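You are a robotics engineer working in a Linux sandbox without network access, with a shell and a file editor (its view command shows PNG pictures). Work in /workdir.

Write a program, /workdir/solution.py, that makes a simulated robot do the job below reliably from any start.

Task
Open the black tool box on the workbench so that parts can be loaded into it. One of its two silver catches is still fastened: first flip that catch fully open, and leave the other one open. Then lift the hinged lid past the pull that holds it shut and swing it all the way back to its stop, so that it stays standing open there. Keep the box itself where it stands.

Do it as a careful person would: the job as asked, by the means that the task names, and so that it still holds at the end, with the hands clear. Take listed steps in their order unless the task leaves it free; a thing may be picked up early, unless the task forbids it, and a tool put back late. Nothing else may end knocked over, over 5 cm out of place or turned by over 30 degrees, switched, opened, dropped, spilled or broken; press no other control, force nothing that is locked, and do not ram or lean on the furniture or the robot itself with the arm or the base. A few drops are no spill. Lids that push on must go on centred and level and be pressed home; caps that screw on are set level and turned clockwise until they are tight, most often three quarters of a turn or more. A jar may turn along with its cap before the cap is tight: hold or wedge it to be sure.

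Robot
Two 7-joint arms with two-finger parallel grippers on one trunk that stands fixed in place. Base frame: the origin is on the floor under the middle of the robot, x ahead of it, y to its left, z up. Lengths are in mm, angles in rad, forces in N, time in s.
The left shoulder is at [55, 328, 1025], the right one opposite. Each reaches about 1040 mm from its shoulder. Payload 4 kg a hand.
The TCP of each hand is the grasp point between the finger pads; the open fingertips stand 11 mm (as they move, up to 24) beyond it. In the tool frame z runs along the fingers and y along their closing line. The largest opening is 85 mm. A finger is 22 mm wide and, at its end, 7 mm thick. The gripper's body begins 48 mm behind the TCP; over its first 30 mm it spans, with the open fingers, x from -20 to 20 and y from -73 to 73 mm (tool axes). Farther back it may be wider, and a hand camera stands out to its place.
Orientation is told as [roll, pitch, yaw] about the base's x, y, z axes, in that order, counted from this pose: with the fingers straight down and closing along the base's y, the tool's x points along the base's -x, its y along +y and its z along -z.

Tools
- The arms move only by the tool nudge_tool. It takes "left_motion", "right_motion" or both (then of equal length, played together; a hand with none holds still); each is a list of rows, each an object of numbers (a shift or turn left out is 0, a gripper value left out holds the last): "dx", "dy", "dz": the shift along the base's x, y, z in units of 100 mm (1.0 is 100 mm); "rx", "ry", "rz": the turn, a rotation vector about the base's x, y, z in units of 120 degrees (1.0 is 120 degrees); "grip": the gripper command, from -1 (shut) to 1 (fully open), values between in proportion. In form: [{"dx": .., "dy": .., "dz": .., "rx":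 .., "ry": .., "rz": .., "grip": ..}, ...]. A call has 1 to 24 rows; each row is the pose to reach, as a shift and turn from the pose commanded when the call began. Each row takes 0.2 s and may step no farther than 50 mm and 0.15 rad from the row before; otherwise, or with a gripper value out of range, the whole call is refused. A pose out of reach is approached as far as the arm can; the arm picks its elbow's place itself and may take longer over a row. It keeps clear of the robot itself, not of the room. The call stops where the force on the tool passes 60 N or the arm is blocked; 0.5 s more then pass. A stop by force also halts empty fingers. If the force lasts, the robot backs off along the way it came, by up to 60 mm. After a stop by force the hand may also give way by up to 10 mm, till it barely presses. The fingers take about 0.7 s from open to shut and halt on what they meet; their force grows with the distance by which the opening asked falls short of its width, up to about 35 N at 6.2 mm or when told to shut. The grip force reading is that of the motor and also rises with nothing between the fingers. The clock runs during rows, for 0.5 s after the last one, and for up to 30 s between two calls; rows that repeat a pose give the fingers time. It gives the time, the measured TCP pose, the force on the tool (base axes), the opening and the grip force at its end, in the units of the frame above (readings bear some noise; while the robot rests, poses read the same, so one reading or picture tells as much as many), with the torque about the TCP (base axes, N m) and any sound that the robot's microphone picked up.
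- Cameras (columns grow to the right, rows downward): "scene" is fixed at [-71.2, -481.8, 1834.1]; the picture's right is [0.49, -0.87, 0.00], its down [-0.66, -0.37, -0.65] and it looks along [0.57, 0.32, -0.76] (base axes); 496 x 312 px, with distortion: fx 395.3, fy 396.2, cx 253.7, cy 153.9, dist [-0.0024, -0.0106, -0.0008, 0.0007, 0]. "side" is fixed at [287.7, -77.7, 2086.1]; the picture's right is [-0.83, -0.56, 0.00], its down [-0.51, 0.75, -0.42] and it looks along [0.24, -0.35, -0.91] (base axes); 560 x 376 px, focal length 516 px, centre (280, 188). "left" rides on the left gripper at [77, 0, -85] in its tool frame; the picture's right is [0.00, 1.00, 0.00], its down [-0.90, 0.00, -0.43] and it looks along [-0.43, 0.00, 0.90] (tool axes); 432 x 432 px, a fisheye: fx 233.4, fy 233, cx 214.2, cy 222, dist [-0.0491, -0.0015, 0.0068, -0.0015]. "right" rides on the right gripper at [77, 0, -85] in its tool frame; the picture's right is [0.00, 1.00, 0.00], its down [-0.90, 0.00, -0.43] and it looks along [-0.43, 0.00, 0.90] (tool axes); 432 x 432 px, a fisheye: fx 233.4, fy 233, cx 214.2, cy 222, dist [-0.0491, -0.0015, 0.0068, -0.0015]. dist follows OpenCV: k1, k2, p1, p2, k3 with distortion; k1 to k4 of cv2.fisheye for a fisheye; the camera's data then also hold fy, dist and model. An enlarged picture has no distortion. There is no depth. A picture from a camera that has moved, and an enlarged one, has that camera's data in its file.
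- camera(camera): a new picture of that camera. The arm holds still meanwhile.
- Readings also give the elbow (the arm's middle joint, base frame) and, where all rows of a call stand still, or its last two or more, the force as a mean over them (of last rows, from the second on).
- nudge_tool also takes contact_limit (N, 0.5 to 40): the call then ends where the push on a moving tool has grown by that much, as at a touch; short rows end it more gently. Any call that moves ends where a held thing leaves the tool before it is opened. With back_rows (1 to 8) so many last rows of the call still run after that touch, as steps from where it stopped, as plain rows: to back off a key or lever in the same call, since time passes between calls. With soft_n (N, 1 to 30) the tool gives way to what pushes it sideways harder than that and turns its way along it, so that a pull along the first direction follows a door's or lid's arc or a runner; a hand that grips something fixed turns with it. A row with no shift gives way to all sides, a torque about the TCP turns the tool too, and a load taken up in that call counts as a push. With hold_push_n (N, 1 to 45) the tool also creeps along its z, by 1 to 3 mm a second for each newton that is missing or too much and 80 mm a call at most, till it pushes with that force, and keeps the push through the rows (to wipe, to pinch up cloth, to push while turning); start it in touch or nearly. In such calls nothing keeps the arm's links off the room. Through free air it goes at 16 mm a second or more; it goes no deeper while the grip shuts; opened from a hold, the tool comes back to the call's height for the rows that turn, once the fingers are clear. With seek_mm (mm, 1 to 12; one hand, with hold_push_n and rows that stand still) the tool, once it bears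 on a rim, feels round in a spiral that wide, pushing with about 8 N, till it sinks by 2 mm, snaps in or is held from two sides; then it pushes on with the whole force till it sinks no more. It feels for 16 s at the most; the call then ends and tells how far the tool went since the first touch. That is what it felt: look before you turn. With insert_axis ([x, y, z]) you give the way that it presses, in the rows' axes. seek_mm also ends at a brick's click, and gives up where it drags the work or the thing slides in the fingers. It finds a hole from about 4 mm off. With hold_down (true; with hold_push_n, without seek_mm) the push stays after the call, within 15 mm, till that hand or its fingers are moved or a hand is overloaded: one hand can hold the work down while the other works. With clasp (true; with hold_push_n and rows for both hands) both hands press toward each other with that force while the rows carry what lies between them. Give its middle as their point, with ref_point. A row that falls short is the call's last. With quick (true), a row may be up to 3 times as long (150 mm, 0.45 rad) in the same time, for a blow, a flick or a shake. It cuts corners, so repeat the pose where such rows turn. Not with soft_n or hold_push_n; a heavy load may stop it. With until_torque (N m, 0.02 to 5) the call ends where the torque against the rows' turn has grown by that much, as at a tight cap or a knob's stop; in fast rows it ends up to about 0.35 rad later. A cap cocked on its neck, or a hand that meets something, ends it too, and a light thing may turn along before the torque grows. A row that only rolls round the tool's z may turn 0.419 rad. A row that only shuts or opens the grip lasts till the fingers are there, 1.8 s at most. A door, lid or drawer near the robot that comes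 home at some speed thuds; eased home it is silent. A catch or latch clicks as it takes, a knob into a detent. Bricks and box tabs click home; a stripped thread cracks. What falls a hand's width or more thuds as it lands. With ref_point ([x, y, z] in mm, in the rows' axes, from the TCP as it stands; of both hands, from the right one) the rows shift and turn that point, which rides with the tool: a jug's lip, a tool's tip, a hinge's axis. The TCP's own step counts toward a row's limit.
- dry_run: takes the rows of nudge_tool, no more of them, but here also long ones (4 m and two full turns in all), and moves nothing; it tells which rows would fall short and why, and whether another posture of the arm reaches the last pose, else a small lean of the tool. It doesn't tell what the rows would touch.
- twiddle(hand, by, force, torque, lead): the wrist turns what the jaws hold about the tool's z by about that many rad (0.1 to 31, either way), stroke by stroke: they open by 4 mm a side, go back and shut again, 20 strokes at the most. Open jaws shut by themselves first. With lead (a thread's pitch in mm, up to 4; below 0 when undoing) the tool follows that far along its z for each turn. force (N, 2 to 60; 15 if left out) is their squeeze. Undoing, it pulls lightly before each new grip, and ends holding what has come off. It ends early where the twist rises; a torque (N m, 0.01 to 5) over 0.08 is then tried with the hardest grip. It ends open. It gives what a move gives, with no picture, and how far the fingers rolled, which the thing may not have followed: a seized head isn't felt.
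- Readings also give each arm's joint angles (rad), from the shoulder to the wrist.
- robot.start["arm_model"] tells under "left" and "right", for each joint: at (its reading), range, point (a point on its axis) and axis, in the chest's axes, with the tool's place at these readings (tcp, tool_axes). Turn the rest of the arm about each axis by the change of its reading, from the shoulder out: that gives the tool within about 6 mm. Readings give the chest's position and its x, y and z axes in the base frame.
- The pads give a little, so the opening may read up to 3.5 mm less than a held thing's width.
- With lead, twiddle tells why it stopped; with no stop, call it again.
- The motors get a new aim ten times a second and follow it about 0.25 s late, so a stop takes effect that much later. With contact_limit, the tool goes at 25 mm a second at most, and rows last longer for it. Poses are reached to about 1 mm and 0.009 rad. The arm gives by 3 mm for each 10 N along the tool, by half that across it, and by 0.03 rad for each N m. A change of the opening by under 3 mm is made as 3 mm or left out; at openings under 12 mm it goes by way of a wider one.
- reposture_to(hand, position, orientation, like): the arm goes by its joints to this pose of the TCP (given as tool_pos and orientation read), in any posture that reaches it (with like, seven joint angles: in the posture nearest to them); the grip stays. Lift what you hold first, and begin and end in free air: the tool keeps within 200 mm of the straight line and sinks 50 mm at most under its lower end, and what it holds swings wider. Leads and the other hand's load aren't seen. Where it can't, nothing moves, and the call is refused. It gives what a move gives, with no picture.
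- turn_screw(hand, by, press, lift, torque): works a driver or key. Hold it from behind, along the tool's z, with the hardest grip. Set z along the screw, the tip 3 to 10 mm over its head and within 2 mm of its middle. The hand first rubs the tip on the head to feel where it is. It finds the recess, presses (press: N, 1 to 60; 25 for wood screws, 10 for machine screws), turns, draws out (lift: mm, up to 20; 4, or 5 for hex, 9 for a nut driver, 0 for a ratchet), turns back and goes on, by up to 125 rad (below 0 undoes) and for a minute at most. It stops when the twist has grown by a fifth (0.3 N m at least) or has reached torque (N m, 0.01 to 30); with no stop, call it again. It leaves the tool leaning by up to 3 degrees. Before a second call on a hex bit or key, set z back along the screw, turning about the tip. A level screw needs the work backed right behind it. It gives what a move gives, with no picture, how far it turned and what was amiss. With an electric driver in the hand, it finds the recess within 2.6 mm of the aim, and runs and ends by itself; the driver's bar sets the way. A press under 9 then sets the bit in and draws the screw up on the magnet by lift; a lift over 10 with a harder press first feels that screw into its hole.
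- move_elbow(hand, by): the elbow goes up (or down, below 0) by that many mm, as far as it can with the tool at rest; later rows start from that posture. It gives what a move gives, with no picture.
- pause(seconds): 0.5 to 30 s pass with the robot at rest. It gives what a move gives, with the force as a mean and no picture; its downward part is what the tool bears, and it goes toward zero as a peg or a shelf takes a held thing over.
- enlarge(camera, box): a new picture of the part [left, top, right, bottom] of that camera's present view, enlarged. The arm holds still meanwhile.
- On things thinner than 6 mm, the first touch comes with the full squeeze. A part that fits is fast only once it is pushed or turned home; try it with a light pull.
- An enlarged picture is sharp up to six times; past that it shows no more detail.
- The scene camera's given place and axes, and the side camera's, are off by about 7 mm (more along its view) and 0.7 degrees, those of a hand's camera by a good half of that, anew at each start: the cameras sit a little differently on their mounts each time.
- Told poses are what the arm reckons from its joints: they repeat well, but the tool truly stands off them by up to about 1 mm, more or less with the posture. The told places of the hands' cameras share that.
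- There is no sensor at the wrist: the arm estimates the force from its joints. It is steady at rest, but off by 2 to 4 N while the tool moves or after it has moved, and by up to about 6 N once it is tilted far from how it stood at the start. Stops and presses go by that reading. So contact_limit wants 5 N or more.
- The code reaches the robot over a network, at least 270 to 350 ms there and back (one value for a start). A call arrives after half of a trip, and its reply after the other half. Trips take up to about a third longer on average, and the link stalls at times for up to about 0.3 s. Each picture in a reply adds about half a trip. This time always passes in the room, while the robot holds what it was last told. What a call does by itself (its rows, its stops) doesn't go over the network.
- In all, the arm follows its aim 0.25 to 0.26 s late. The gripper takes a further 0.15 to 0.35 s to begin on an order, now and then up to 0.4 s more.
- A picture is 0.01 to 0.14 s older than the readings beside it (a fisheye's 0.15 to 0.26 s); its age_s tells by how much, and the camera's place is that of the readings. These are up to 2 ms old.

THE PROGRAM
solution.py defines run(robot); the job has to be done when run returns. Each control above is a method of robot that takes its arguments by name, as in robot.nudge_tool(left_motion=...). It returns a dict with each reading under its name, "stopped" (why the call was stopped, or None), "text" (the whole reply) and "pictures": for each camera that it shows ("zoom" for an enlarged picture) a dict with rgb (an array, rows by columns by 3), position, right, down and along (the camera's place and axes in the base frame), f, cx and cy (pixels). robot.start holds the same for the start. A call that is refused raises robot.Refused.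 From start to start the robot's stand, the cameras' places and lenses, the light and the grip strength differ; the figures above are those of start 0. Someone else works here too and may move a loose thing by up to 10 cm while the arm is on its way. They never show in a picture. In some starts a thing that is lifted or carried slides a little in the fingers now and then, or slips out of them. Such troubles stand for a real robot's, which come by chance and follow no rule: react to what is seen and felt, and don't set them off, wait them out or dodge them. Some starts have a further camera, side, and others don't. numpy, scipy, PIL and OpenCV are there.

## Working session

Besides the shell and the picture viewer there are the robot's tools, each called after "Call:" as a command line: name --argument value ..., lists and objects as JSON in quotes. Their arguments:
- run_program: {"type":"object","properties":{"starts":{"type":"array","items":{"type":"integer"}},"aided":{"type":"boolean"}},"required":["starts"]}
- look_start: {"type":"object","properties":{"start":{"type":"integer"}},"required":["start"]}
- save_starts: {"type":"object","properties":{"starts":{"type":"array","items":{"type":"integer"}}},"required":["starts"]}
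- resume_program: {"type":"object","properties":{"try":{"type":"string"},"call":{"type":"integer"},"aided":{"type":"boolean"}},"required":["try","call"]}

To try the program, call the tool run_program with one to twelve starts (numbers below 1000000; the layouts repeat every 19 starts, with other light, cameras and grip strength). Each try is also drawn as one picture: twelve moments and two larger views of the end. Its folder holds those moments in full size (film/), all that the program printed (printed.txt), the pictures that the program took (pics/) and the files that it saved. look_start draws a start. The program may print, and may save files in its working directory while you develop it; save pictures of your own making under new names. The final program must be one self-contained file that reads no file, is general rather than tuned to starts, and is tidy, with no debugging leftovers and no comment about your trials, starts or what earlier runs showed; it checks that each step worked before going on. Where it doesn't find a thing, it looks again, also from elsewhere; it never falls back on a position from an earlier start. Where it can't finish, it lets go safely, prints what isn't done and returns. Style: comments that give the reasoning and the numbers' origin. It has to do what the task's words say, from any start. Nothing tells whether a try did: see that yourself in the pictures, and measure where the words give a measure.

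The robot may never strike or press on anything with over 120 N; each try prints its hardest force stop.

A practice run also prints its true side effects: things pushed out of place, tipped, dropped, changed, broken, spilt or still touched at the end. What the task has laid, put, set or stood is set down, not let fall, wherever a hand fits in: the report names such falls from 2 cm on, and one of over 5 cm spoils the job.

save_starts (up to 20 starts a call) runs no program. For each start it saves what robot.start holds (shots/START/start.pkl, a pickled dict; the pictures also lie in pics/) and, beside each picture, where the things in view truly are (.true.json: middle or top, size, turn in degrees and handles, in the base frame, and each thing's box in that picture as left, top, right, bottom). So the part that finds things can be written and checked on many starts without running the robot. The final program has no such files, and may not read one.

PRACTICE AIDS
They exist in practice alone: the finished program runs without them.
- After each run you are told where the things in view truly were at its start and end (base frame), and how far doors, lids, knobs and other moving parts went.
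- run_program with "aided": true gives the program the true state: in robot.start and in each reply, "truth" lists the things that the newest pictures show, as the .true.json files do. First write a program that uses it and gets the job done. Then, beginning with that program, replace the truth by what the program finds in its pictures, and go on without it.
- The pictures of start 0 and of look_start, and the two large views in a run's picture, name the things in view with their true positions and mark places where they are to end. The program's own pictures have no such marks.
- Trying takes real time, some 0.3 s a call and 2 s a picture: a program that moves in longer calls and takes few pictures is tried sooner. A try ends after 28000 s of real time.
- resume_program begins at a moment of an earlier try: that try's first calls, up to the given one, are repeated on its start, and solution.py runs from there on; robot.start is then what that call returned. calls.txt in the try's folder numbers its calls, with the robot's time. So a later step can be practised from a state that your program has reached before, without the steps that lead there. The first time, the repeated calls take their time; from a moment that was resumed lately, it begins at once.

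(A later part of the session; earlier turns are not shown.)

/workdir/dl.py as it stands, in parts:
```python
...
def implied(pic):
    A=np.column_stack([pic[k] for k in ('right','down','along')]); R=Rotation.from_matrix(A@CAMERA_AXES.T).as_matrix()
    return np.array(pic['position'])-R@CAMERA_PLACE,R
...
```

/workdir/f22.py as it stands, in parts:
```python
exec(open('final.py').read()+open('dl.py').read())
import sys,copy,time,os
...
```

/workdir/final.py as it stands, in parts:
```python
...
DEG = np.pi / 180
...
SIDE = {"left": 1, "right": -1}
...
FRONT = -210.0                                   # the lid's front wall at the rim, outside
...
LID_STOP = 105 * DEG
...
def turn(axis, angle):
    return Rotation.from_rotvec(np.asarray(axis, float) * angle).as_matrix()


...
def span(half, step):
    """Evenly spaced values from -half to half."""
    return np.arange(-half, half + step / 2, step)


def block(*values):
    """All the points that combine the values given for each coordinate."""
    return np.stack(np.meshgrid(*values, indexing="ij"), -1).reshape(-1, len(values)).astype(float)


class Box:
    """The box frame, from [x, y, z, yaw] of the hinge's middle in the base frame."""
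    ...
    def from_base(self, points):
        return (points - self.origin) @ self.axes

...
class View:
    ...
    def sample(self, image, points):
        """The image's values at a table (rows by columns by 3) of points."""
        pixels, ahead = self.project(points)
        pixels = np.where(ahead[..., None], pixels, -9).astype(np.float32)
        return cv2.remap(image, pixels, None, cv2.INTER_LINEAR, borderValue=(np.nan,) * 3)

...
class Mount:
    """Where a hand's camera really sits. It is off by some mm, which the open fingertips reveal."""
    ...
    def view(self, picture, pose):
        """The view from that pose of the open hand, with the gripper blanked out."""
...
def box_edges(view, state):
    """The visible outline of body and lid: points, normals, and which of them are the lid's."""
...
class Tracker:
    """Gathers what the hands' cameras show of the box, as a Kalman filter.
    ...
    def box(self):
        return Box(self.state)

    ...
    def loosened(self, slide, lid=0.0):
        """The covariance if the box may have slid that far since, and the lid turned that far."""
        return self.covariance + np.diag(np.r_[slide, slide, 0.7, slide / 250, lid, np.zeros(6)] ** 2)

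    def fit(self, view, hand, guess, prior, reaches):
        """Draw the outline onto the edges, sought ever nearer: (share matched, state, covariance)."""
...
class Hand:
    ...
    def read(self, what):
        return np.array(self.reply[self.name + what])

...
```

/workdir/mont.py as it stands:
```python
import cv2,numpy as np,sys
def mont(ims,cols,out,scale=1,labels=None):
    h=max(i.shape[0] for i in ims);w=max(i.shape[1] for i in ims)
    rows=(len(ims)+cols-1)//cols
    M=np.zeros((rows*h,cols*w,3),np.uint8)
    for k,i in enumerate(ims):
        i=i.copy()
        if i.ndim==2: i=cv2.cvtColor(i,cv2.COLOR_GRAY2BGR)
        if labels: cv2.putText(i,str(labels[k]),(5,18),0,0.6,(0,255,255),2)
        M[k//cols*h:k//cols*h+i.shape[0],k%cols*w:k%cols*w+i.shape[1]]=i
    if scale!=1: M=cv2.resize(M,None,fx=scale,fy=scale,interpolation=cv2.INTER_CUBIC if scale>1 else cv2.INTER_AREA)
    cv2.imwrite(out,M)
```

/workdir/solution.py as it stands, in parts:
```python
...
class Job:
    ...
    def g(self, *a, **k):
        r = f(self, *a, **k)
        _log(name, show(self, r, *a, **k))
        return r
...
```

```bash
cd /workdir && cp final.py solution.py && cat > f23.py <<'EOF'
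exec(open('final.py').read()+open('dl.py').read())
import sys,json,glob
from PIL import Image
class H:
    def __init__(s,n): s.side=SIDE[n]; s.mount=Mount()
    def pose(s): return s.p
def load(f):
    pic=json.load(open(f[:-4]+'.json')); pic['rgb']=np.array(Image.open(f).convert('RGB')); return pic
def cases(path):
    s=int(path.split('start')[-1])%19; L0=s in(0,3,6)
    pose=np.array([705,-460,928,0] if L0 else [894.5,173.5,928,45*DEG] if s in (1,4,7,9,11,13,15,17) else [930.5,208.5,928,45*DEG])
    name='left' if L0 else 'right'; h=H(name); box=Box(pose)
    for f in sorted(glob.glob(f'{path}/pics/*_{name}.png')):
        pic=load(f); h.p=implied(pic); v=h.mount.view(pic,h.p); e=box.from_base(v.eye)
        if e[0]<-400 and 200<e[2]<400 and e[1]*h.side>(230 if L0 else 120) and int(f.split('/')[-1][:3])>55: yield f,pose,h,v
def step(v,p,d):
    a,b=v.sample(v.light,np.stack([p-4*d,p+4*d])); return np.nansum(b-a)
def top(fits,k):
    o=[]
    for f in sorted(fits,key=lambda f:-f[k]):
        if all(abs(f[0]-g[0])>4 for g in o): o.append(f)
    return f"{o[0][0]:5.1f} >{o[1][0]:5.1f} {o[1][k]/o[0][k]:.2f}"
if __name__=='__main__':
  for path in sys.argv[1:]:
    for f,pose,h,v in cases(path):
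        T=Tracker(pose); T.covariance[:4,:4]/=400; prior=T.loosened(20,5*DEG); fits=[]
        for a in np.linspace(0,LID_STOP,22):
            sh,st,_=T.fit(v,h,np.r_[pose,a,np.zeros(6)],prior,(25,18,12,8,5,3,2))
            if not sh: continue
            p,n,_=box_edges(v,st); b=Box(st); R=b.axes@turn(V,st[4])
            rim=b.origin+block((FRONT,),span(180,7.5),(0,))@R.T
            e=step(v,p,n); r=step(v,rim,R@W)
            fits.append((st[4]/DEG,sh*e/len(p),sh*(e+r)/len(p),sh*(e+2*r)/len(p)))
        print(path[5:],f.split('/')[-1][:3],' | '.join(top(fits,k) for k in (1,2,3)),flush=True)
EOF
(python3 f23.py runs/022_start{22,23,24,25,26,27} runs/021_start* runs/019* > /tmp/a.txt 2>&1 & python3 f23.py runs/022_start{41,48,63,85,120,137} runs/010* runs/009*[34] runs/013_start5 > /tmp/b.txt 2>&1; wait); cat /tmp/a.txt /tmp/b.txt
```

```text
022_start22 064  11.3 > 18.4 0.90 |   8.4 > 18.4 0.96 |   8.4 > 18.4 0.97
022_start22 069  52.8 > 69.1 0.59 |  51.7 > 69.1 0.62 |  51.7 > 69.1 0.63
022_start22 073 104.8 > 94.5 0.85 | 104.8 > 94.5 0.88 | 104.8 > 94.5 0.90
022_start22 075 104.3 > 94.3 0.82 | 104.3 > 94.3 0.84 | 104.3 > 94.3 0.87
022_start23 063  18.9 > 24.6 0.73 |  18.9 > 24.6 0.67 |  18.9 > 24.6 0.61
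022_start23 068  69.8 > 53.8 0.78 |  69.8 > 53.8 0.72 |  69.8 > 89.6 0.69
022_start23 081 105.2 > 94.6 0.82 | 105.2 > 94.6 0.85 | 105.2 > 94.6 0.88
022_start24 063  17.5 > 23.4 0.73 |  17.5 > 23.4 0.66 |  17.5 > 23.4 0.60
022_start24 068  68.5 > 84.4 0.78 |  68.5 > 84.4 0.76 |  68.2 > 84.4 0.75
022_start24 081 104.4 > 94.7 0.84 | 104.4 > 94.7 0.86 | 104.4 > 94.7 0.88
022_start25 063  11.5 > 19.3 0.89 |  11.5 > 19.3 0.93 |  11.5 > 19.3 0.98
022_start25 068  68.8 > 98.3 0.77 |  68.8 > 98.3 0.73 |  68.8 > 98.3 0.70
022_start25 081 104.8 > 94.7 0.84 | 104.8 > 94.7 0.87 | 104.8 > 94.7 0.89
022_start26 063  18.5 > 14.3 0.75 |  18.5 > 14.3 0.72 |  18.5 > 14.3 0.68
022_start26 068  69.0 >113.4 0.72 |  69.0 >113.4 0.69 |  69.0 >113.4 0.67
022_start26 081 103.9 > 92.7 0.79 | 103.9 > 92.7 0.82 | 103.9 > 92.7 0.85
022_start27 063  17.7 > 23.7 0.76 |  17.7 > 23.7 0.70 |  17.7 > 23.7 0.64
022_start27 068  68.8 >103.9 0.86 |  68.8 >103.9 0.82 |  68.8 >103.9 0.79
022_start27 081 104.2 > 87.8 0.80 | 104.2 > 93.2 0.82 | 104.2 > 93.2 0.85
021_start3 063  11.5 > 18.7 0.88 |  11.5 > 18.7 0.95 |  18.7 > 12.3 0.98
021_start3 068  52.4 >105.8 0.75 |  52.4 >105.8 0.72 |  52.4 >105.8 0.69
021_start3 072  54.5 >101.3 0.77 |  54.5 >101.3 0.74 |  54.5 >101.3 0.71
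021_start3 076  56.5 >104.8 0.72 |  56.8 >104.8 0.69 |  56.8 >104.8 0.67
021_start3 079  68.2 > 51.2 0.77 |  68.2 > 51.2 0.75 |  68.2 > 51.2 0.74
021_start3 092 104.7 > 95.4 0.84 | 104.7 > 95.4 0.86 | 104.7 > 95.4 0.89
021_start7 063  17.7 > 24.3 0.79 |  17.7 > 24.3 0.72 |  17.7 > 24.3 0.66
021_start7 068  52.0 >110.6 0.87 |  52.0 >110.6 0.84 |  52.0 >110.6 0.81
021_start7 072  54.5 >110.4 0.87 |  54.5 >110.4 0.84 |  54.5 >110.4 0.81
021_start7 076  56.3 >110.5 0.88 |  56.3 >110.5 0.85 |  56.3 >110.5 0.82
021_start7 079  69.1 >107.1 0.81 |  69.1 >107.1 0.78 |  69.1 >107.1 0.75
021_start7 089  68.8 >107.4 0.80 |  68.8 >107.4 0.76 |  68.8 > 84.3 0.73
021_start7 101 104.8 > 95.2 0.85 | 104.8 > 95.2 0.88 | 104.8 > 95.2 0.90
021_start8 063  18.0 > 23.7 0.76 |  18.0 > 23.7 0.68 |  18.0 > 23.7 0.61
021_start8 068  52.4 >100.2 0.78 |  52.4 > 94.2 0.76 |  52.4 > 94.2 0.75
021_start8 072  54.6 >100.5 0.78 |  54.5 >100.5 0.76 |  54.5 >100.5 0.73
021_start8 076  67.0 >108.3 0.79 |  66.9 >108.3 0.75 |  66.9 >108.3 0.72
021_start8 088 104.5 > 92.7 0.82 | 104.5 > 92.7 0.84 | 104.5 > 92.7 0.86
019_start0 062  11.3 > 20.7 0.94 |  11.3 > 20.7 1.00 |  20.7 >  8.9 0.95
019_start0 067  69.1 >113.4 0.83 |  69.1 >113.4 0.76 |  69.1 > 52.9 0.73
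019_start0 080 104.2 > 93.6 0.80 | 104.2 > 93.6 0.83 | 104.2 > 93.6 0.85
019_start6 063  11.9 > 18.3 0.93 |  18.3 > 11.9 0.97 |  18.3 >  8.9 0.93
019_start6 068  68.9 >113.8 0.84 |  68.9 >113.8 0.75 |  68.9 > 53.2 0.69
019_start6 081 105.0 > 94.1 0.81 | 105.0 > 94.1 0.83 | 105.0 > 94.1 0.86
022_start41 064   9.8 > 19.8 0.79 |   8.0 > 19.3 0.82 |   8.0 > 19.3 0.84
022_start41 069  68.6 > 51.8 0.82 |  68.6 > 51.8 0.80 |  68.6 > 51.8 0.78
022_start41 082 104.7 > 95.0 0.82 | 104.7 > 95.0 0.85 | 104.7 > 95.0 0.88
022_start48 063  18.1 > 23.7 0.79 |  18.1 > 23.7 0.73 |  18.1 > 23.7 0.66
022_start48 068  69.2 >107.3 0.82 |  69.2 >107.3 0.78 |  69.2 >107.3 0.74
022_start48 081 105.2 > 94.0 0.80 | 105.2 > 94.0 0.82 | 105.2 > 94.0 0.85
022_start63 063  11.8 > 19.3 0.98 |  19.3 > 11.8 0.97 |  19.3 > 12.4 0.94
022_start63 068  68.7 > 53.0 0.77 |  68.7 > 53.0 0.74 |  68.7 > 53.0 0.71
022_start63 081 104.9 > 95.6 0.86 | 104.9 > 95.6 0.89 | 104.9 > 95.6 0.91
022_start85 063  17.1 > 23.7 0.74 |  17.1 > 23.7 0.67 |  17.1 >  9.4 0.63
022_start85 068  68.5 >102.3 0.80 |  68.5 >102.3 0.77 |  68.5 > 95.0 0.75
022_start85 081 104.5 > 93.9 0.83 | 104.5 > 93.9 0.86 | 104.5 > 93.9 0.89
022_start120 063  10.7 > 19.6 0.94 |  10.7 > 19.6 0.98 |  19.6 > 10.7 0.98
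022_start120 068  68.8 > 53.1 0.76 |  68.8 > 53.1 0.73 |  68.8 > 53.1 0.70
022_start120 081 104.8 > 95.3 0.83 | 104.8 > 95.3 0.85 | 104.8 > 95.3 0.88
022_start137 063  17.9 > 24.2 0.77 |  17.9 > 24.2 0.71 |  17.9 > 12.2 0.65
022_start137 068  69.8 >106.3 0.90 |  69.8 >102.3 0.86 |  69.8 >102.3 0.82
022_start137 081 105.2 > 93.0 0.83 | 105.2 > 93.0 0.86 | 105.2 > 93.0 0.89
010_start19 064  11.8 > 18.6 0.97 |  18.6 > 12.5 0.97 |  18.6 > 12.5 0.92
010_start19 069  69.7 >112.5 0.95 |  69.5 >112.5 0.85 |  69.5 >112.5 0.76
010_start19 082 104.7 > 91.5 0.79 | 104.7 > 91.5 0.83 | 104.5 > 91.5 0.87
010_start20 063  18.2 > 24.1 0.72 |  18.2 > 24.1 0.64 |  18.2 > 10.9 0.58
010_start20 068  69.3 > 83.1 0.79 |  69.3 > 83.1 0.79 |  69.3 > 83.1 0.78
010_start20 081 104.8 > 92.2 0.77 | 104.8 > 92.2 0.80 | 104.8 > 92.2 0.83
010_start21 063  18.5 > 24.4 0.74 |  18.5 > 24.4 0.67 |  18.5 > 24.4 0.61
010_start21 068  69.8 >103.5 0.83 |  69.7 >103.5 0.79 |  69.7 >103.5 0.76
010_start21 081 104.3 > 92.7 0.81 | 104.3 > 92.7 0.84 | 104.3 > 92.7 0.87
009_start3 073  11.9 > 18.9 0.89 |  11.9 > 18.9 0.98 |  18.9 > 11.9 0.93
009_start3 083  68.8 > 52.2 0.76 |  68.8 > 52.2 0.72 |  68.8 > 52.2 0.69
009_start3 099 104.8 > 94.3 0.86 | 104.8 > 94.3 0.89 | 104.8 > 94.3 0.92
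009_start4 074  18.9 > 14.6 0.79 |  18.9 > 14.6 0.77 |  18.4 > 24.2 0.59
009_start4 084  69.0 > 84.6 0.77 |  69.0 > 84.6 0.75 |  69.0 > 84.6 0.74
009_start4 100 104.7 > 89.8 0.84 | 104.7 > 89.8 0.87 | 104.3 > 89.8 0.89
013_start5 065  17.6 > 23.8 0.77 |  17.6 > 23.8 0.71 |  17.6 > 23.8 0.64
013_start5 076   0.5 >  5.1 0.82 |   0.5 >  5.1 0.75 |   0.5 >  5.1 0.68
013_start5 106  17.8 > 23.8 0.82 |  17.8 > 23.8 0.75 |  17.8 > 23.8 0.69
013_start5 110  68.9 >107.5 0.75 |  68.9 >107.5 0.71 |  68.9 >107.5 0.68
013_start5 122 104.9 > 91.9 0.80 | 104.4 > 91.9 0.83 | 104.4 > 91.9 0.85
```

```bash
cd /workdir && ls && cmp final.py solution.py && echo same && cat -n final.py | sed -n 1,500p
```

```text
cam.py
clr.py
dl.py
f1.py
f10.py
f11.py
f12.py
f13.py
f14.py
f15.py
f16.py
f17.py
f18.py
f19.py
f2.py
f20.py
f21.py
f22.py
f23.py
f3.py
f4.py
f5.py
f6.py
f7.py
f8.py
f9.py
fault1.py
fault2.py
feas.py
feas2.py
final.py
final_v2.py
kin.py
lamp.py
lamp2.py
lib.py
log.txt
log_tail.py
mk.sh
mont.py
old_eye.py
p_aided.py
p_arm.py
p_eye.py
p_fit.py
p_head.py
p_paths.py
pics
runs
shots
showlog.py
solution.py
start0
t1.py
t2.py
t3.py
truth_tail.py
v
vd.py
same
     1	"""Open the black tool box: flip its fastened catch, then swing its lid back to the stop.
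     2	
     3	The box is found by its dark outline, roughly in the fixed cameras and then to about 2 mm in a
     4	hand's camera. It weighs about 1 kg and slides at 4 to 5 N, which the arms cannot feel, so no step
     5	works by touch: each follows the part's own arc about its pivot and is checked in a picture.
     6	
     7	1. One hand pinches the fastened catch by its edges and turns it down to its stop.
     8	2. One hand, the lifter, raises the lid by its lip, far enough for a finger to go in.
     9	3. The other, the carrier, takes the rim on a finger and pushes the lid up to where it balances.
    10	4. It pinches the rim there and lays the lid against its stop, so that the lid does not fall on it.
    11	
    12	Lengths are in mm, angles in rad. A pose is the TCP's (position, rotation matrix). The box frame has
    13	its origin in the middle of the hinge, U toward the back, V to the left along the hinge and W up.
    14	"""
    15	
    16	import cv2
    17	import numpy as np
    18	from scipy.spatial import ConvexHull
    19	from scipy.spatial.transform import Rotation
    20	
    21	DEG = np.pi / 180
    22	U, V, W = np.eye(3)
    23	TRIES = 4
    24	
    25	# The robot, from its description.
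    26	SIDE = {"left": 1, "right": -1}
    27	TOOL_DOWN = np.diag([-1.0, 1.0, -1.0])  # the tool's axes at orientation [0, 0, 0]
    28	OPEN = 85.0                             # largest opening
    29	FINGER_HALF_WIDTH = 11.0
    30	CAMERA_PLACE = np.array([77.0, 0.0, -85.0])
    31	TOUCH = 15.0                            # N; well above the force estimate's error of up to 6 N
    32	
    33	# This make of box in its own frame, measured in hand-camera pictures.
    34	BENCH = -128.0                                   # height of the surface that it stands on
    35	FRONT = -210.0                                   # the lid's front wall at the rim, outside
    36	RIM_INSIDE = -207.0                              # the same wall, inside
    37	LIP_UNDERSIDE = 3.0                              # the lip in the middle of that wall
    38	LID_DRAFT = 6 * DEG                              # that wall's lean
    39	CATCH_PIVOT = np.array([-217.0, 112.0, -28.0])   # the left catch's; the right one mirrors it
    40	CATCH_WIDTH = 40.0
    41	CATCH_LENGTH = 86.0                              # from the pivot to the top of the hook
    42	CATCH_STOP = 90 * DEG
    43	LID_BALANCE = 68 * DEG                           # its weight is over the hinge, within 2.5 degrees
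    44	LID_STOP = 105 * DEG
    45	LID_AJAR = 12 * DEG                              # leaves a gap of 43 mm for the carrier's finger
    46	
    47	
    48	class Unfinished(Exception):
    49	    """The job cannot be finished; the text tells what is not done."""
    50	
    51	
    52	# ------------------------------------------------------------------------------------ geometry
    53	
    54	def unit(a):
    55	    return a / np.linalg.norm(a, axis=-1, keepdims=True)
    56	
    57	
    58	def turn(axis, angle):
    59	    return Rotation.from_rotvec(np.asarray(axis, float) * angle).as_matrix()
    60	
    61	
    62	def rotvec(matrix):
    63	    return Rotation.from_matrix(matrix).as_rotvec()
    64	
    65	
    66	def span(half, step):
    67	    """Evenly spaced values from -half to half."""
    68	    return np.arange(-half, half + step / 2, step)
    69	
    70	
    71	def block(*values):
    72	    """All the points that combine the values given for each coordinate."""
    73	    return np.stack(np.meshgrid(*values, indexing="ij"), -1).reshape(-1, len(values)).astype(float)
    74	
    75	
    76	class Box:
    77	    """The box frame, from [x, y, z, yaw] of the hinge's middle in the base frame."""
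    78	
    79	    def __init__(self, pose):
    80	        self.origin = np.array(pose[:3], float)
    81	        self.axes = turn(W, pose[3])
    82	
    83	    def to_base(self, points):
    84	        return self.origin + points @ self.axes.T
    85	
    86	    def from_base(self, points):
    87	        return (points - self.origin) @ self.axes
    88	
    89	    def place(self, path):
    90	        return [(self.to_base(p), self.axes @ r) for p, r in path]
    91	
    92	    def distance(self, other):
    93	        """How far the rim's corners lie from those of the other placing, at most."""
    94	        corners = block((FRONT, 0), (-200, 200), (0,))
    95	        return np.linalg.norm(self.to_base(corners) - other.to_base(corners), axis=1).max()
    96	
    97	
    98	def attitude(pitch, yaw=0.0, camera_side=0):
    99	    """Tool axes with the fingers along U, dipped by pitch and swung left by yaw.
   100	
   101	    The camera is on top and the fingers close sideways; with camera_side it is on the left (1) or
   102	    right (-1), and one finger is above the other.
   103	    """
   104	    lean = turn(V, pitch)
   105	    up = lean @ W
   106	    z = turn(up, yaw) @ lean @ U
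   107	    x = camera_side * np.cross(up, z) if camera_side else up
   108	    return np.column_stack([x, np.cross(z, x), z])
   109	
   110	
   111	def backed(pose, by, rise=0.0):
   112	    """The pose drawn back along the fingers, and raised."""
   113	    return pose[0] - by * pose[1][:, 2] + rise * W, pose[1]
   114	
   115	
   116	def subdivide(start, path, step, swing):
   117	    """The path from start on, in steps no longer than step and turning no more than swing."""
   118	    poses = []
   119	    for p, r in path:
   120	        shift, spin = p - start[0], rotvec(r @ start[1].T)
   121	        n = int(np.ceil(max(np.linalg.norm(shift) / step, np.linalg.norm(spin) / swing, 1e-6)))
   122	        poses += [(start[0] + shift * k / n, turn(spin, k / n) @ start[1]) for k in range(1, n + 1)]
   123	        start = (p, r)
   124	    return poses
   125	
   126	
   127	# ----------------------------------------------------------------------- paths, in the box frame
   128	# Each step has a `far` pose, over 100 mm above the box, where the arm may change its posture, and
   129	# a `route`, all of which the arm has to follow in that one posture.
   130	
   131	class SurveyMoves:
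   132	    """A look from the front and above that shows the whole box and both catches at a slant."""
   133	
   134	    def __init__(self, box):
   135	        position, axes = backed((np.array([FRONT, 0.0, 40.0]), attitude(50 * DEG)), 260)
   136	        # The box's place may still be a guess, so stay above all that a bench is likely to hold.
   137	        position[2] = max(position[2], 1150 - box.origin[2])
   138	        self.far = (position, axes)
   139	        self.route = [self.far]
   140	
   141	
   142	class CatchMoves:
   143	    """Pinch a catch that stands at the angle start by its edges, and turn it to its stop."""
   144	
   145	    def __init__(self, side, pitch, start):
   146	        self.pivot, self.pitch = CATCH_PIVOT * [1, side, 1], pitch
   147	        self.far, self.mid = backed(self.holding(0), 190), backed(self.holding(0), 110)
   148	        self.grasp = self.holding(start)
   149	        self.near = backed(self.grasp, 40)
   150	        # A degree beyond the stop, which the pads' give takes up, makes sure that it is reached.
   151	        self.arc = [self.holding(a) for a in np.linspace(start, CATCH_STOP + 1 * DEG, 38)[1:]]
   152	        self.route = [self.far, self.near, self.grasp, *self.arc[2::3],
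   153	                      self.off(self.arc[-1]), self.mid, self.far]
   154	
   155	    def holding(self, angle):
   156	        # The fingertips (22.5 mm beyond the TCP at this opening) have their foremost corners beside
   157	        # the hook, 11 mm behind the plate and 10 mm under its top: there they just clear the lid.
   158	        r = attitude(self.pitch)
   159	        tcp = np.array([11.0, 0, CATCH_LENGTH - 10]) - 22.5 * r[:, 2] - FINGER_HALF_WIDTH * r[:, 0]
   160	        pinch = np.array([1.0, 0, CATCH_LENGTH - 6])
   161	        # The hand turns along while the hook snaps off the lid. After that the catch swivels between
   162	        # the pads, or the wrist would end down at the bench.
   163	        follow = turn(V, -min(angle, 32 * DEG))
   164	        return self.pivot + turn(V, -angle) @ pinch + follow @ (tcp - pinch), follow @ r
   165	
   166	    @staticmethod
   167	    def off(pose):
   168	        """Where the opened fingers are clear of the hook, which points up once the catch is open."""
   169	        return backed(pose, 25, 45)
   170	
   171	
   172	class LipMoves:
   173	    """Raise the lid by its lip on the tip of the shut fingers, which come from the given side."""
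   174	
   175	    def __init__(self, side, yaw, deeper):
   176	        # Dipped by 22 degrees, the gripper's body passes over the open catches.
   177	        r = attitude(22 * DEG, -side * yaw)
   178	        # The tip's upper corner goes up to the wall, 12 mm off the lip's middle to leave the carrier
   179	        # room. Shut, the tip is 24 mm beyond the TCP and 7 mm thick to either side.
   180	        corner = np.array([FRONT - 0.5 - 7 * np.sin(yaw) + deeper, 12.0 * side, LIP_UNDERSIDE])
   181	        to_tcp = -24 * r[:, 2] - FINGER_HALF_WIDTH * r[:, 0]
   182	        self.under = (corner - 7 * W + to_tcp, r)
   183	        self.far, self.mid, self.near = (backed(self.under, *way) for way in ((170, 130), (100, 70), (35, 0)))
   184	        self.arc = [(turn(V, a) @ corner + to_tcp, r) for a in np.linspace(0, LID_AJAR, 13)]
   185	        self.clear = backed(self.arc[-1], 50, -15)
   186	        # Out to the side, the lifter's camera sees the lid's angle past the carrier.
   187	        self.park = (self.far[0] + 130 * side * V, r)
   188	        self.route = [self.far, self.mid, self.near, self.under, self.arc[-1], self.clear, self.park]
   189	
   190	
   191	class LidMoves:
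   192	    """Take the ajar lid, `along` from its middle toward the given side, and bring it to its stop."""
   193	
   194	    def __init__(self, side, along, yaw):
   195	        self.side, self.yaw = side, yaw
   196	        self.rim = np.array([RIM_INSIDE, side * along, 0])
   197	        self.inside = backed(self.under_rim(LID_AJAR), 0, -12)
   198	        self.near, self.far = backed(self.inside, 70), backed(self.inside, 170, 130)
   199	        self.away = backed(self.astride(LID_STOP), 330)
   200	        self.route = [self.far, self.near, self.inside, *self.push(LID_AJAR, LID_BALANCE)[::4],
   201	                      *self.carry(LID_BALANCE)[::4], self.astride(LID_STOP), self.away]
   202	
   203	    def under_rim(self, angle):
   204	        """The rim lies on the lower finger, 20 mm from its tip; the lid's wall is between the two."""
   205	        pitch = 20 * DEG
   206	        r = attitude(pitch, -self.side * self.yaw, self.side)
   207	        return turn(V, angle) @ self.rim + 9 * r[:, 2] + OPEN / 2 * turn(V, pitch) @ W, r
   208	
   209	    def push(self, start, end):
   210	        """Steps of up to 2 degrees that get shorter toward the end, so the lid does not coast on."""
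   211	        left = np.linspace(1, 0, 2 + int(abs(end - start) / (1.5 * DEG))) ** 1.3
   212	        return [self.under_rim(a) for a in end + (start - end) * left]
   213	
   214	    def astride(self, angle):
   215	        """The fingers lie along the lid's front wall, one on each side, and shut over 18 mm of it."""
   216	        r = attitude(angle - 90 * DEG + LID_DRAFT, -self.side * self.yaw, self.side)
   217	        return turn(V, angle) @ self.rim - 6 * r[:, 2], r
   218	
   219	    def carry(self, start):
   220	        """Ends a degree short of the stop: the lid settles by its weight and the box is not tipped."""
   221	        return [self.astride(a) for a in np.linspace(start, LID_STOP - 1 * DEG, 24)]
   222	
   223	
   224	# -------------------------------------------------------------------------------------- seeing
   225	
   226	def shell(height, front, corner, rounding):
   227	    """Points on a tub with its rim at w = 0, rounded corners and walls that lean in by 5 degrees."""
   228	    back, half_length, draft = -4.0, 199.0, 5 * DEG
   229	    wall = abs(height) - rounding
   230	    levels = [(0.0, 0.0)] + [(wall + rounding * np.sin(a), wall * np.tan(draft) + rounding * (1 - np.cos(a)))
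   231	                             for a in np.linspace(draft, np.pi / 2, 5)]
   232	    around = (np.arange(24) + 0.5) * np.pi / 12
   233	    rays = np.column_stack([np.cos(around), np.sin(around)])
   234	    rings = []
   235	    for level, inset in levels:
   236	        radius = max(corner - inset, 2.0)
   237	        ring = np.sign(rays) * (np.array([(back - front) / 2, half_length]) - inset - radius) + radius * rays
   238	        rings.append(np.column_stack([ring + [(back + front) / 2, 0], np.full(24, np.sign(height) * level)]))
   239	    return np.vstack(rings)
   240	
   241	
   242	# The box's shapes, fitted to its outline in hand-camera pictures: as two tubs, and as a plain block.
   243	BODY = shell(-125.0, -213.0, 17.0, 3.0)
   244	LID = shell(54.6, FRONT, 12.0, 8.0)
   245	BOX_MIDDLE, BOX_HALF = np.array([-107.0, 0.0, -35.0]), np.array([100.0, 196.0, 89.0])
   246	# Edges of a fastened catch's free end, from its pivot: points on them, and the way they run.
   247	CATCH_EDGES = [(block((-0.5,), (-19.5, 19.5), np.arange(50, CATCH_LENGTH, 3)), W),
   248	               (block(np.arange(2, 18, 4), (-20, 20), (CATCH_LENGTH - 1,)), U),
   249	               (block((-2, 18.5), span(18, 3), (CATCH_LENGTH - 0.5,)), V)]
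   250	# In the tool frame: the open fingers' pads, and blocks that hold all of the gripper in its camera.
   251	PADS = [block((-11, 11), (42.9 * s, 49.9 * s), (-26, 11)) for s in (1, -1)]
   252	GRIPPER = [block((-13, 13), (40, 57), (-30, 13)), block((-13, 13), (-40, -57), (-30, 13)),
   253	           block((-21, 21), (-76, 76), (-70, -25))]
   254	CAMERA_AXES = turn(V, -np.arctan2(0.43, 0.903)) @ np.column_stack([V, -U, W])
   255	
   256	
   257	class Outline:
   258	    """A convex solid's outline from an eye: points on it, `spacing` rad apart, and outward normals."""
   259	
   260	    def __init__(self, solid, eye, spacing=0.015):
   261	        # In the hull of the solid and the eye, the faces that touch the eye graze the outline.
   262	        cloud = np.vstack([solid, eye])
   263	        hull = ConvexHull(cloud)
   264	        cone = (hull.simplices == len(solid)).any(1)
   265	        self.planes = hull.equations[cone]
   266	        a, b = cloud[np.sort(hull.simplices[cone], 1)[:, :2].T]
   267	        lengths = np.linalg.norm(unit(a - eye) - unit(b - eye), axis=1) + 1e-9
   268	        ends = np.cumsum(lengths)
   269	        steps = np.arange(spacing / 2, ends[-1], spacing)
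   270	        i = np.searchsorted(ends, steps)
   271	        self.points = b[i] + (a[i] - b[i]) * ((ends[i] - steps) / lengths[i])[:, None]
   272	        self.normals = self.planes[i, :3]
   273	
   274	    def covers(self, points):
   275	        """Which points appear inside the outline, or within 2 mm of it."""
   276	        return (points @ self.planes[:, :3].T + self.planes[:, 3]).max(-1) < 2.0
   277	
   278	
   279	class View:
   280	    """A picture with its camera. Whatever is outside it or hidden reads as NaN."""
   281	
   282	    def __init__(self, picture):
   283	        self.eye = np.array(picture["position"], float)
   284	        self.axes = np.column_stack([picture[k] for k in ("right", "down", "along")])
   285	        self.focal = np.array([picture["f"], picture.get("fy", picture["f"])])
   286	        self.centre = np.array([picture["cx"], picture["cy"]])
   287	        self.fisheye = picture.get("model") == "fisheye"
   288	        self.dist = np.array(picture.get("dist", np.zeros(5)), float)
   289	        self.rgb = cv2.GaussianBlur(picture["rgb"].astype(np.float32), (0, 0), 0.6)
   290	        # Brightness plus colourfulness: sets the black box off even from a brown top in shadow.
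   291	        self.light = 2 * self.rgb.max(2) - self.rgb.min(2)
   292	
   293	    def project(self, points):
   294	        """Pixels, and whether the points lie within the fisheye's image circle of 62 degrees."""
   295	        x, y, z = np.moveaxis((points - self.eye) @ self.axes, -1, 0)
   296	        k, r = self.dist, np.hypot(x, y) + 1e-9
   297	        t = np.arctan2(r, z)
   298	        if self.fisheye:
   299	            scale = t * np.polyval([*k[::-1], 1], t * t) / r
   300	        else:  # the tangential terms are worth under a pixel
   301	            scale = np.polyval([k[4], k[1], k[0], 1], np.minimum(np.tan(t) ** 2, 1)) / np.maximum(z, 1)
   302	        return np.stack([x * scale, y * scale], -1) * self.focal + self.centre, t < 62 * DEG
   303	
   304	    def sample(self, image, points):
   305	        """The image's values at a table (rows by columns by 3) of points."""
   306	        pixels, ahead = self.project(points)
   307	        pixels = np.where(ahead[..., None], pixels, -9).astype(np.float32)
   308	        return cv2.remap(image, pixels, None, cv2.INTER_LINEAR, borderValue=(np.nan,) * 3)
   309	
   310	    def blank(self, solid):
   311	        pixels = self.project(Outline(solid, self.eye).points)[0].astype(np.int32)
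   312	        hidden = cv2.fillConvexPoly(np.zeros(self.light.shape, np.uint8), cv2.convexHull(pixels), 1) > 0
   313	        self.light[hidden] = self.rgb[hidden] = np.nan
   314	
   315	    def contrast(self, points, outward):
   316	        """How much lighter it is outside the points than inside; the 40 quiets the grain in the dark."""
   317	        inner, outer = self.sample(self.light, points - outward), self.sample(self.light, points + outward)
   318	        return np.nan_to_num((outer - inner) / (outer + inner + 40))
   319	
   320	    def edges(self, points, normals, reach):
   321	        """How many pixels along each normal, up to reach, a dark-to-light edge lies (inf if none).
   322	
   323	        Also gives the size of a pixel at each point.
   324	        """
   325	        pixel = np.linalg.norm(points - self.eye, axis=1) / self.focal[0]
   326	        steps = span(reach + 2.5, 0.5)
   327	        across = (pixel[:, None] * normals)[:, None] * steps[:, None]
   328	        light = self.sample(self.light, points[:, None] + across)
   329	        # Of the steepest places, take the one with most contrast 2 px to either side, the nearer the
   330	        # better, and refine it by a parabola through its neighbours.
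   331	        rise = np.nan_to_num(light[:, 6:-2] - light[:, 2:-6])
   332	        steepest = (rise[:, 1:-1] >= rise[:, :-2]) & (rise[:, 1:-1] > rise[:, 2:])
   333	        inner, outer = light[:, 1:-9], light[:, 9:-1]
   334	        nearness = 1 - 0.4 * (steps[5:-5] / reach) ** 2
   335	        merit = steepest * nearness * np.nan_to_num((outer - inner) / (outer + inner + 40))
   336	        rows, i = np.arange(len(points)), merit.argmax(1) + 1
   337	        before, at, after = (rise[rows, i + d] for d in (-1, 0, 1))
   338	        offsets = steps[i + 4] + 0.25 * (before - after) / np.minimum(before - 2 * at + after, -1e-6)
   339	        return np.where(merit.max(1) > 0.07, offsets, np.inf), pixel
   340	
   341	
   342	def robust_step(slopes, offsets, scale, pull, prior):
   343	    """The step that explains the offsets, ignoring those far over scale, and its covariance.
   344	
   345	    Beforehand the step is believed to be `pull`, with the covariance `prior`.
   346	    """
   347	    found = np.isfinite(offsets)
   348	    slopes, offsets, information = slopes[found], offsets[found], np.linalg.inv(prior)
   349	    step = np.zeros(len(pull))
   350	    for width in (2 * scale, 1.4 * scale, scale, scale):
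   351	        # Neighbouring points share their errors, so each counts as if twice as unsure.
   352	        weights = 1 / (1 + ((offsets - slopes @ step) / width) ** 2) ** 2 / (2 * scale) ** 2
   353	        covariance = np.linalg.inv(slopes.T @ (weights[:, None] * slopes) + information)
   354	        step = covariance @ (slopes.T @ (weights * offsets) + information @ pull)
   355	    return step, covariance
   356	
   357	
   358	class Mount:
   359	    """Where a hand's camera really sits. It is off by some mm, which the open fingertips reveal."""
   360	
   361	    def __init__(self):
   362	        self.error = np.zeros(6)  # shift and turn, in the tool frame
   363	        self.brightest = 0.0
   364	
   365	    def place(self, view, position=(0, 0, 0), axes=np.eye(3)):
   366	        """Give the view its camera's true place for that pose of the tool."""
   367	        view.eye = position + axes @ (CAMERA_PLACE + self.error[:3])
   368	        view.axes = axes @ turn(self.error[3:], 1) @ CAMERA_AXES
   369	
   370	    def learn(self, picture):
   371	        # The fingers stay put while the room changes behind them, so they stand out best in the
   372	        # brightest that each pixel has been. Only their tips and inner faces border on the room.
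   373	        view = View(picture)
   374	        view.light = self.brightest = np.maximum(view.light, self.brightest)
   375	        view.eye, view.axes = CAMERA_PLACE, CAMERA_AXES
   376	        lines = [Outline(pad, view.eye, 0.008) for pad in PADS]
   377	        points = np.vstack([line.points for line in lines])
   378	        normals = np.vstack([line.normals for line in lines])
   379	        bare = (points[:, 2] > 10.9) | ((np.abs(points[:, 1]) < 43) & (points[:, 2] > -20))
   380	        points, normals = points[bare], normals[bare]
   381	        # Try shifts of up to three times the stated error, then refine the best.
   382	        shifts = block(span(12, 1), span(12, 1), span(15, 1.5))
   383	        merit = view.contrast(points - shifts[:, None], 0.7 * normals).mean(1)
   384	        self.error = np.r_[shifts[merit.argmax()], 0, 0, 0]
   385	        prior = np.diag(np.repeat([3.0, 0.25 * DEG], 3) ** 2)
   386	        for reach in (5, 3, 2):
   387	            self.place(view)
   388	            offsets, pixel = view.edges(points, normals, reach)
   389	            slopes = -np.hstack([normals, np.cross(points - view.eye, normals)]) / pixel[:, None]
   390	            self.error += robust_step(slopes, offsets, reach / 3, -self.error, prior)[0]
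   391	
   392	    def view(self, picture, pose):
   393	        """The view from that pose of the open hand, with the gripper blanked out."""
   394	        self.learn(picture)
   395	        view = View(picture)
   396	        self.place(view)
   397	        for part in GRIPPER:
   398	            view.blank(part)
   399	        self.place(view, *pose)
   400	        return view
   401	
   402	
   403	def search(views, middles, yaws, margin):
   404	    """The (merit, middle, yaw) at which the plain block is darkest against its surroundings."""
   405	    ends = (-1, 1)
   406	    marks = np.vstack([block(span(0.75, 0.5), ends, ends), block(ends, span(0.875, 0.25), ends),
   407	                       block(ends, ends, span(0.6, 0.6))])
   408	    faces = np.trunc(marks)  # the two faces that meet at each mark's edge
   409	    found = []
   410	    for yaw in yaws:
   411	        axes = turn(W, yaw)
   412	        merit = 0
   413	        for view in views:
   414	            # An edge is part of the outline where just one of its faces is turned to the camera.
   415	            on_outline = (((view.eye - middles) @ axes)[:, None] * faces > BOX_HALF).sum(-1) == 1
   416	            points = middles[:, None] + marks * BOX_HALF @ axes.T
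   417	            contrast = view.contrast(points, 0.7 * margin * faces @ axes.T)
   418	            merit = merit + (contrast * on_outline).sum(1) / np.maximum(on_outline.sum(1), 1)
   419	        found.append((merit.max() / len(views), middles[merit.argmax()], yaw))
   420	    return max(found, key=lambda entry: entry[0])
   421	
   422	
   423	def search_near(views, middle, yaw, reach, rise):
   424	    """The shut box's (merit, pose) within reach sideways, rise in height and reach / 4 degrees."""
   425	    middles = middle + block(span(reach, reach / 10), span(reach, reach / 10), span(rise, 20))
   426	    _, middle, yaw = search(views, middles, yaw + span(reach / 4, reach / 24) * DEG, 5 + reach / 12)
   427	    middles = middle + block(span(12, 4), span(12, 4), span(rise / 2, 5))
   428	    merit, middle, yaw = search(views, middles, yaw + span(4, 1) * DEG, 8)
   429	    return merit, np.r_[middle - turn(W, yaw) @ BOX_MIDDLE, yaw]
   430	
   431	
   432	def search_room(views):
   433	    """The shut box's (merit, pose) anywhere in the arms' reach, at the heights of work benches."""
   434	    middles = block(np.arange(250, 1200, 25), span(1000, 25), np.arange(750, 1101, 50))
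   435	    # Only places that look dark are worth a try.
   436	    dark = [view.sample(view.light, middles[None])[0] < 0.5 * np.nanpercentile(view.light, 90)
   437	            for view in views]
   438	    if not np.any(dark):
   439	        return 0.0, None
   440	    _, middle, yaw = search(views, middles[np.any(dark, 0)], np.arange(0, 180, 12) * DEG, 22)
   441	    # The block looks the same from behind; the front is the long side that faces the robot.
   442	    if middle @ turn(W, yaw) @ U < 0:
   443	        yaw -= np.pi
   444	    return search_near(views, middle, yaw, 40, 40)
   445	
   446	
   447	def box_edges(view, state):
   448	    """The visible outline of body and lid: points, normals, and which of them are the lid's."""
   449	    box = Box(state)
   450	    body, lid = (Outline(box.to_base(solid), view.eye) for solid in (BODY, LID @ turn(V, state[4]).T))
   451	    points, normals = np.vstack([lid.points, body.points]), np.vstack([lid.normals, body.normals])
   452	    on_lid = np.arange(len(points)) < len(lid.points)
   453	    seen = ~np.where(on_lid, body.covers(points), lid.covers(points))
   454	    seen &= np.isfinite(view.sample(view.light, points[None])[0])
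   455	    return points[seen], normals[seen], on_lid[seen]
   456	
   457	
   458	class Tracker:
   459	    """Gathers what the hands' cameras show of the box, as a Kalman filter.
   460	
   461	    The state is the box's x, y, z and yaw, the lid's angle, and the tilt that is left in the left
   462	    and in the right camera's mount (0.4 degrees, by the robot's description).
   463	    """
   464	
   465	    ENOUGH = 80  # outline points; a view with fewer is credited only with those that it has
   466	
   467	    def __init__(self, pose):
   468	        self.state = np.r_[pose, np.zeros(7)]
   469	        self.covariance = np.diag(np.r_[30, 30, 30, 7 * DEG, 0.1 * DEG, [0.4 * DEG] * 6] ** 2)
   470	
   471	    @property
   472	    def box(self):
   473	        return Box(self.state)
   474	
   475	    @property
   476	    def lid(self):
   477	        return self.state[4]
   478	
   479	    @property
   480	    def lid_is_up(self):
   481	        """With no hand on it, the lid is either shut or beyond its balance."""
   482	        return self.lid > LID_BALANCE / 2
   483	
   484	    def loosened(self, slide, lid=0.0):
   485	        """The covariance if the box may have slid that far since, and the lid turned that far."""
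   486	        return self.covariance + np.diag(np.r_[slide, slide, 0.7, slide / 250, lid, np.zeros(6)] ** 2)
   487	
   488	    def fit(self, view, hand, guess, prior, reaches):
   489	        """Draw the outline onto the edges, sought ever nearer: (share matched, state, covariance)."""
   490	        tilt = slice(5, 8) if hand.side > 0 else slice(8, 11)
   491	        position, axes = hand.pose()
   492	        state = guess.copy()
   493	        for reach in reaches:
   494	            hand.mount.place(view, position, axes @ turn(state[tilt], 1))
   495	            points, normals, on_lid = box_edges(view, state)
   496	            if len(points) < self.ENOUGH / 2:
   497	                return 0.0, guess, prior
   498	            offsets, pixel = view.edges(points, normals, reach)
   499	            moment = np.cross(points - state[:3], normals)
   500	            slopes = np.zeros((len(points), 11))
```

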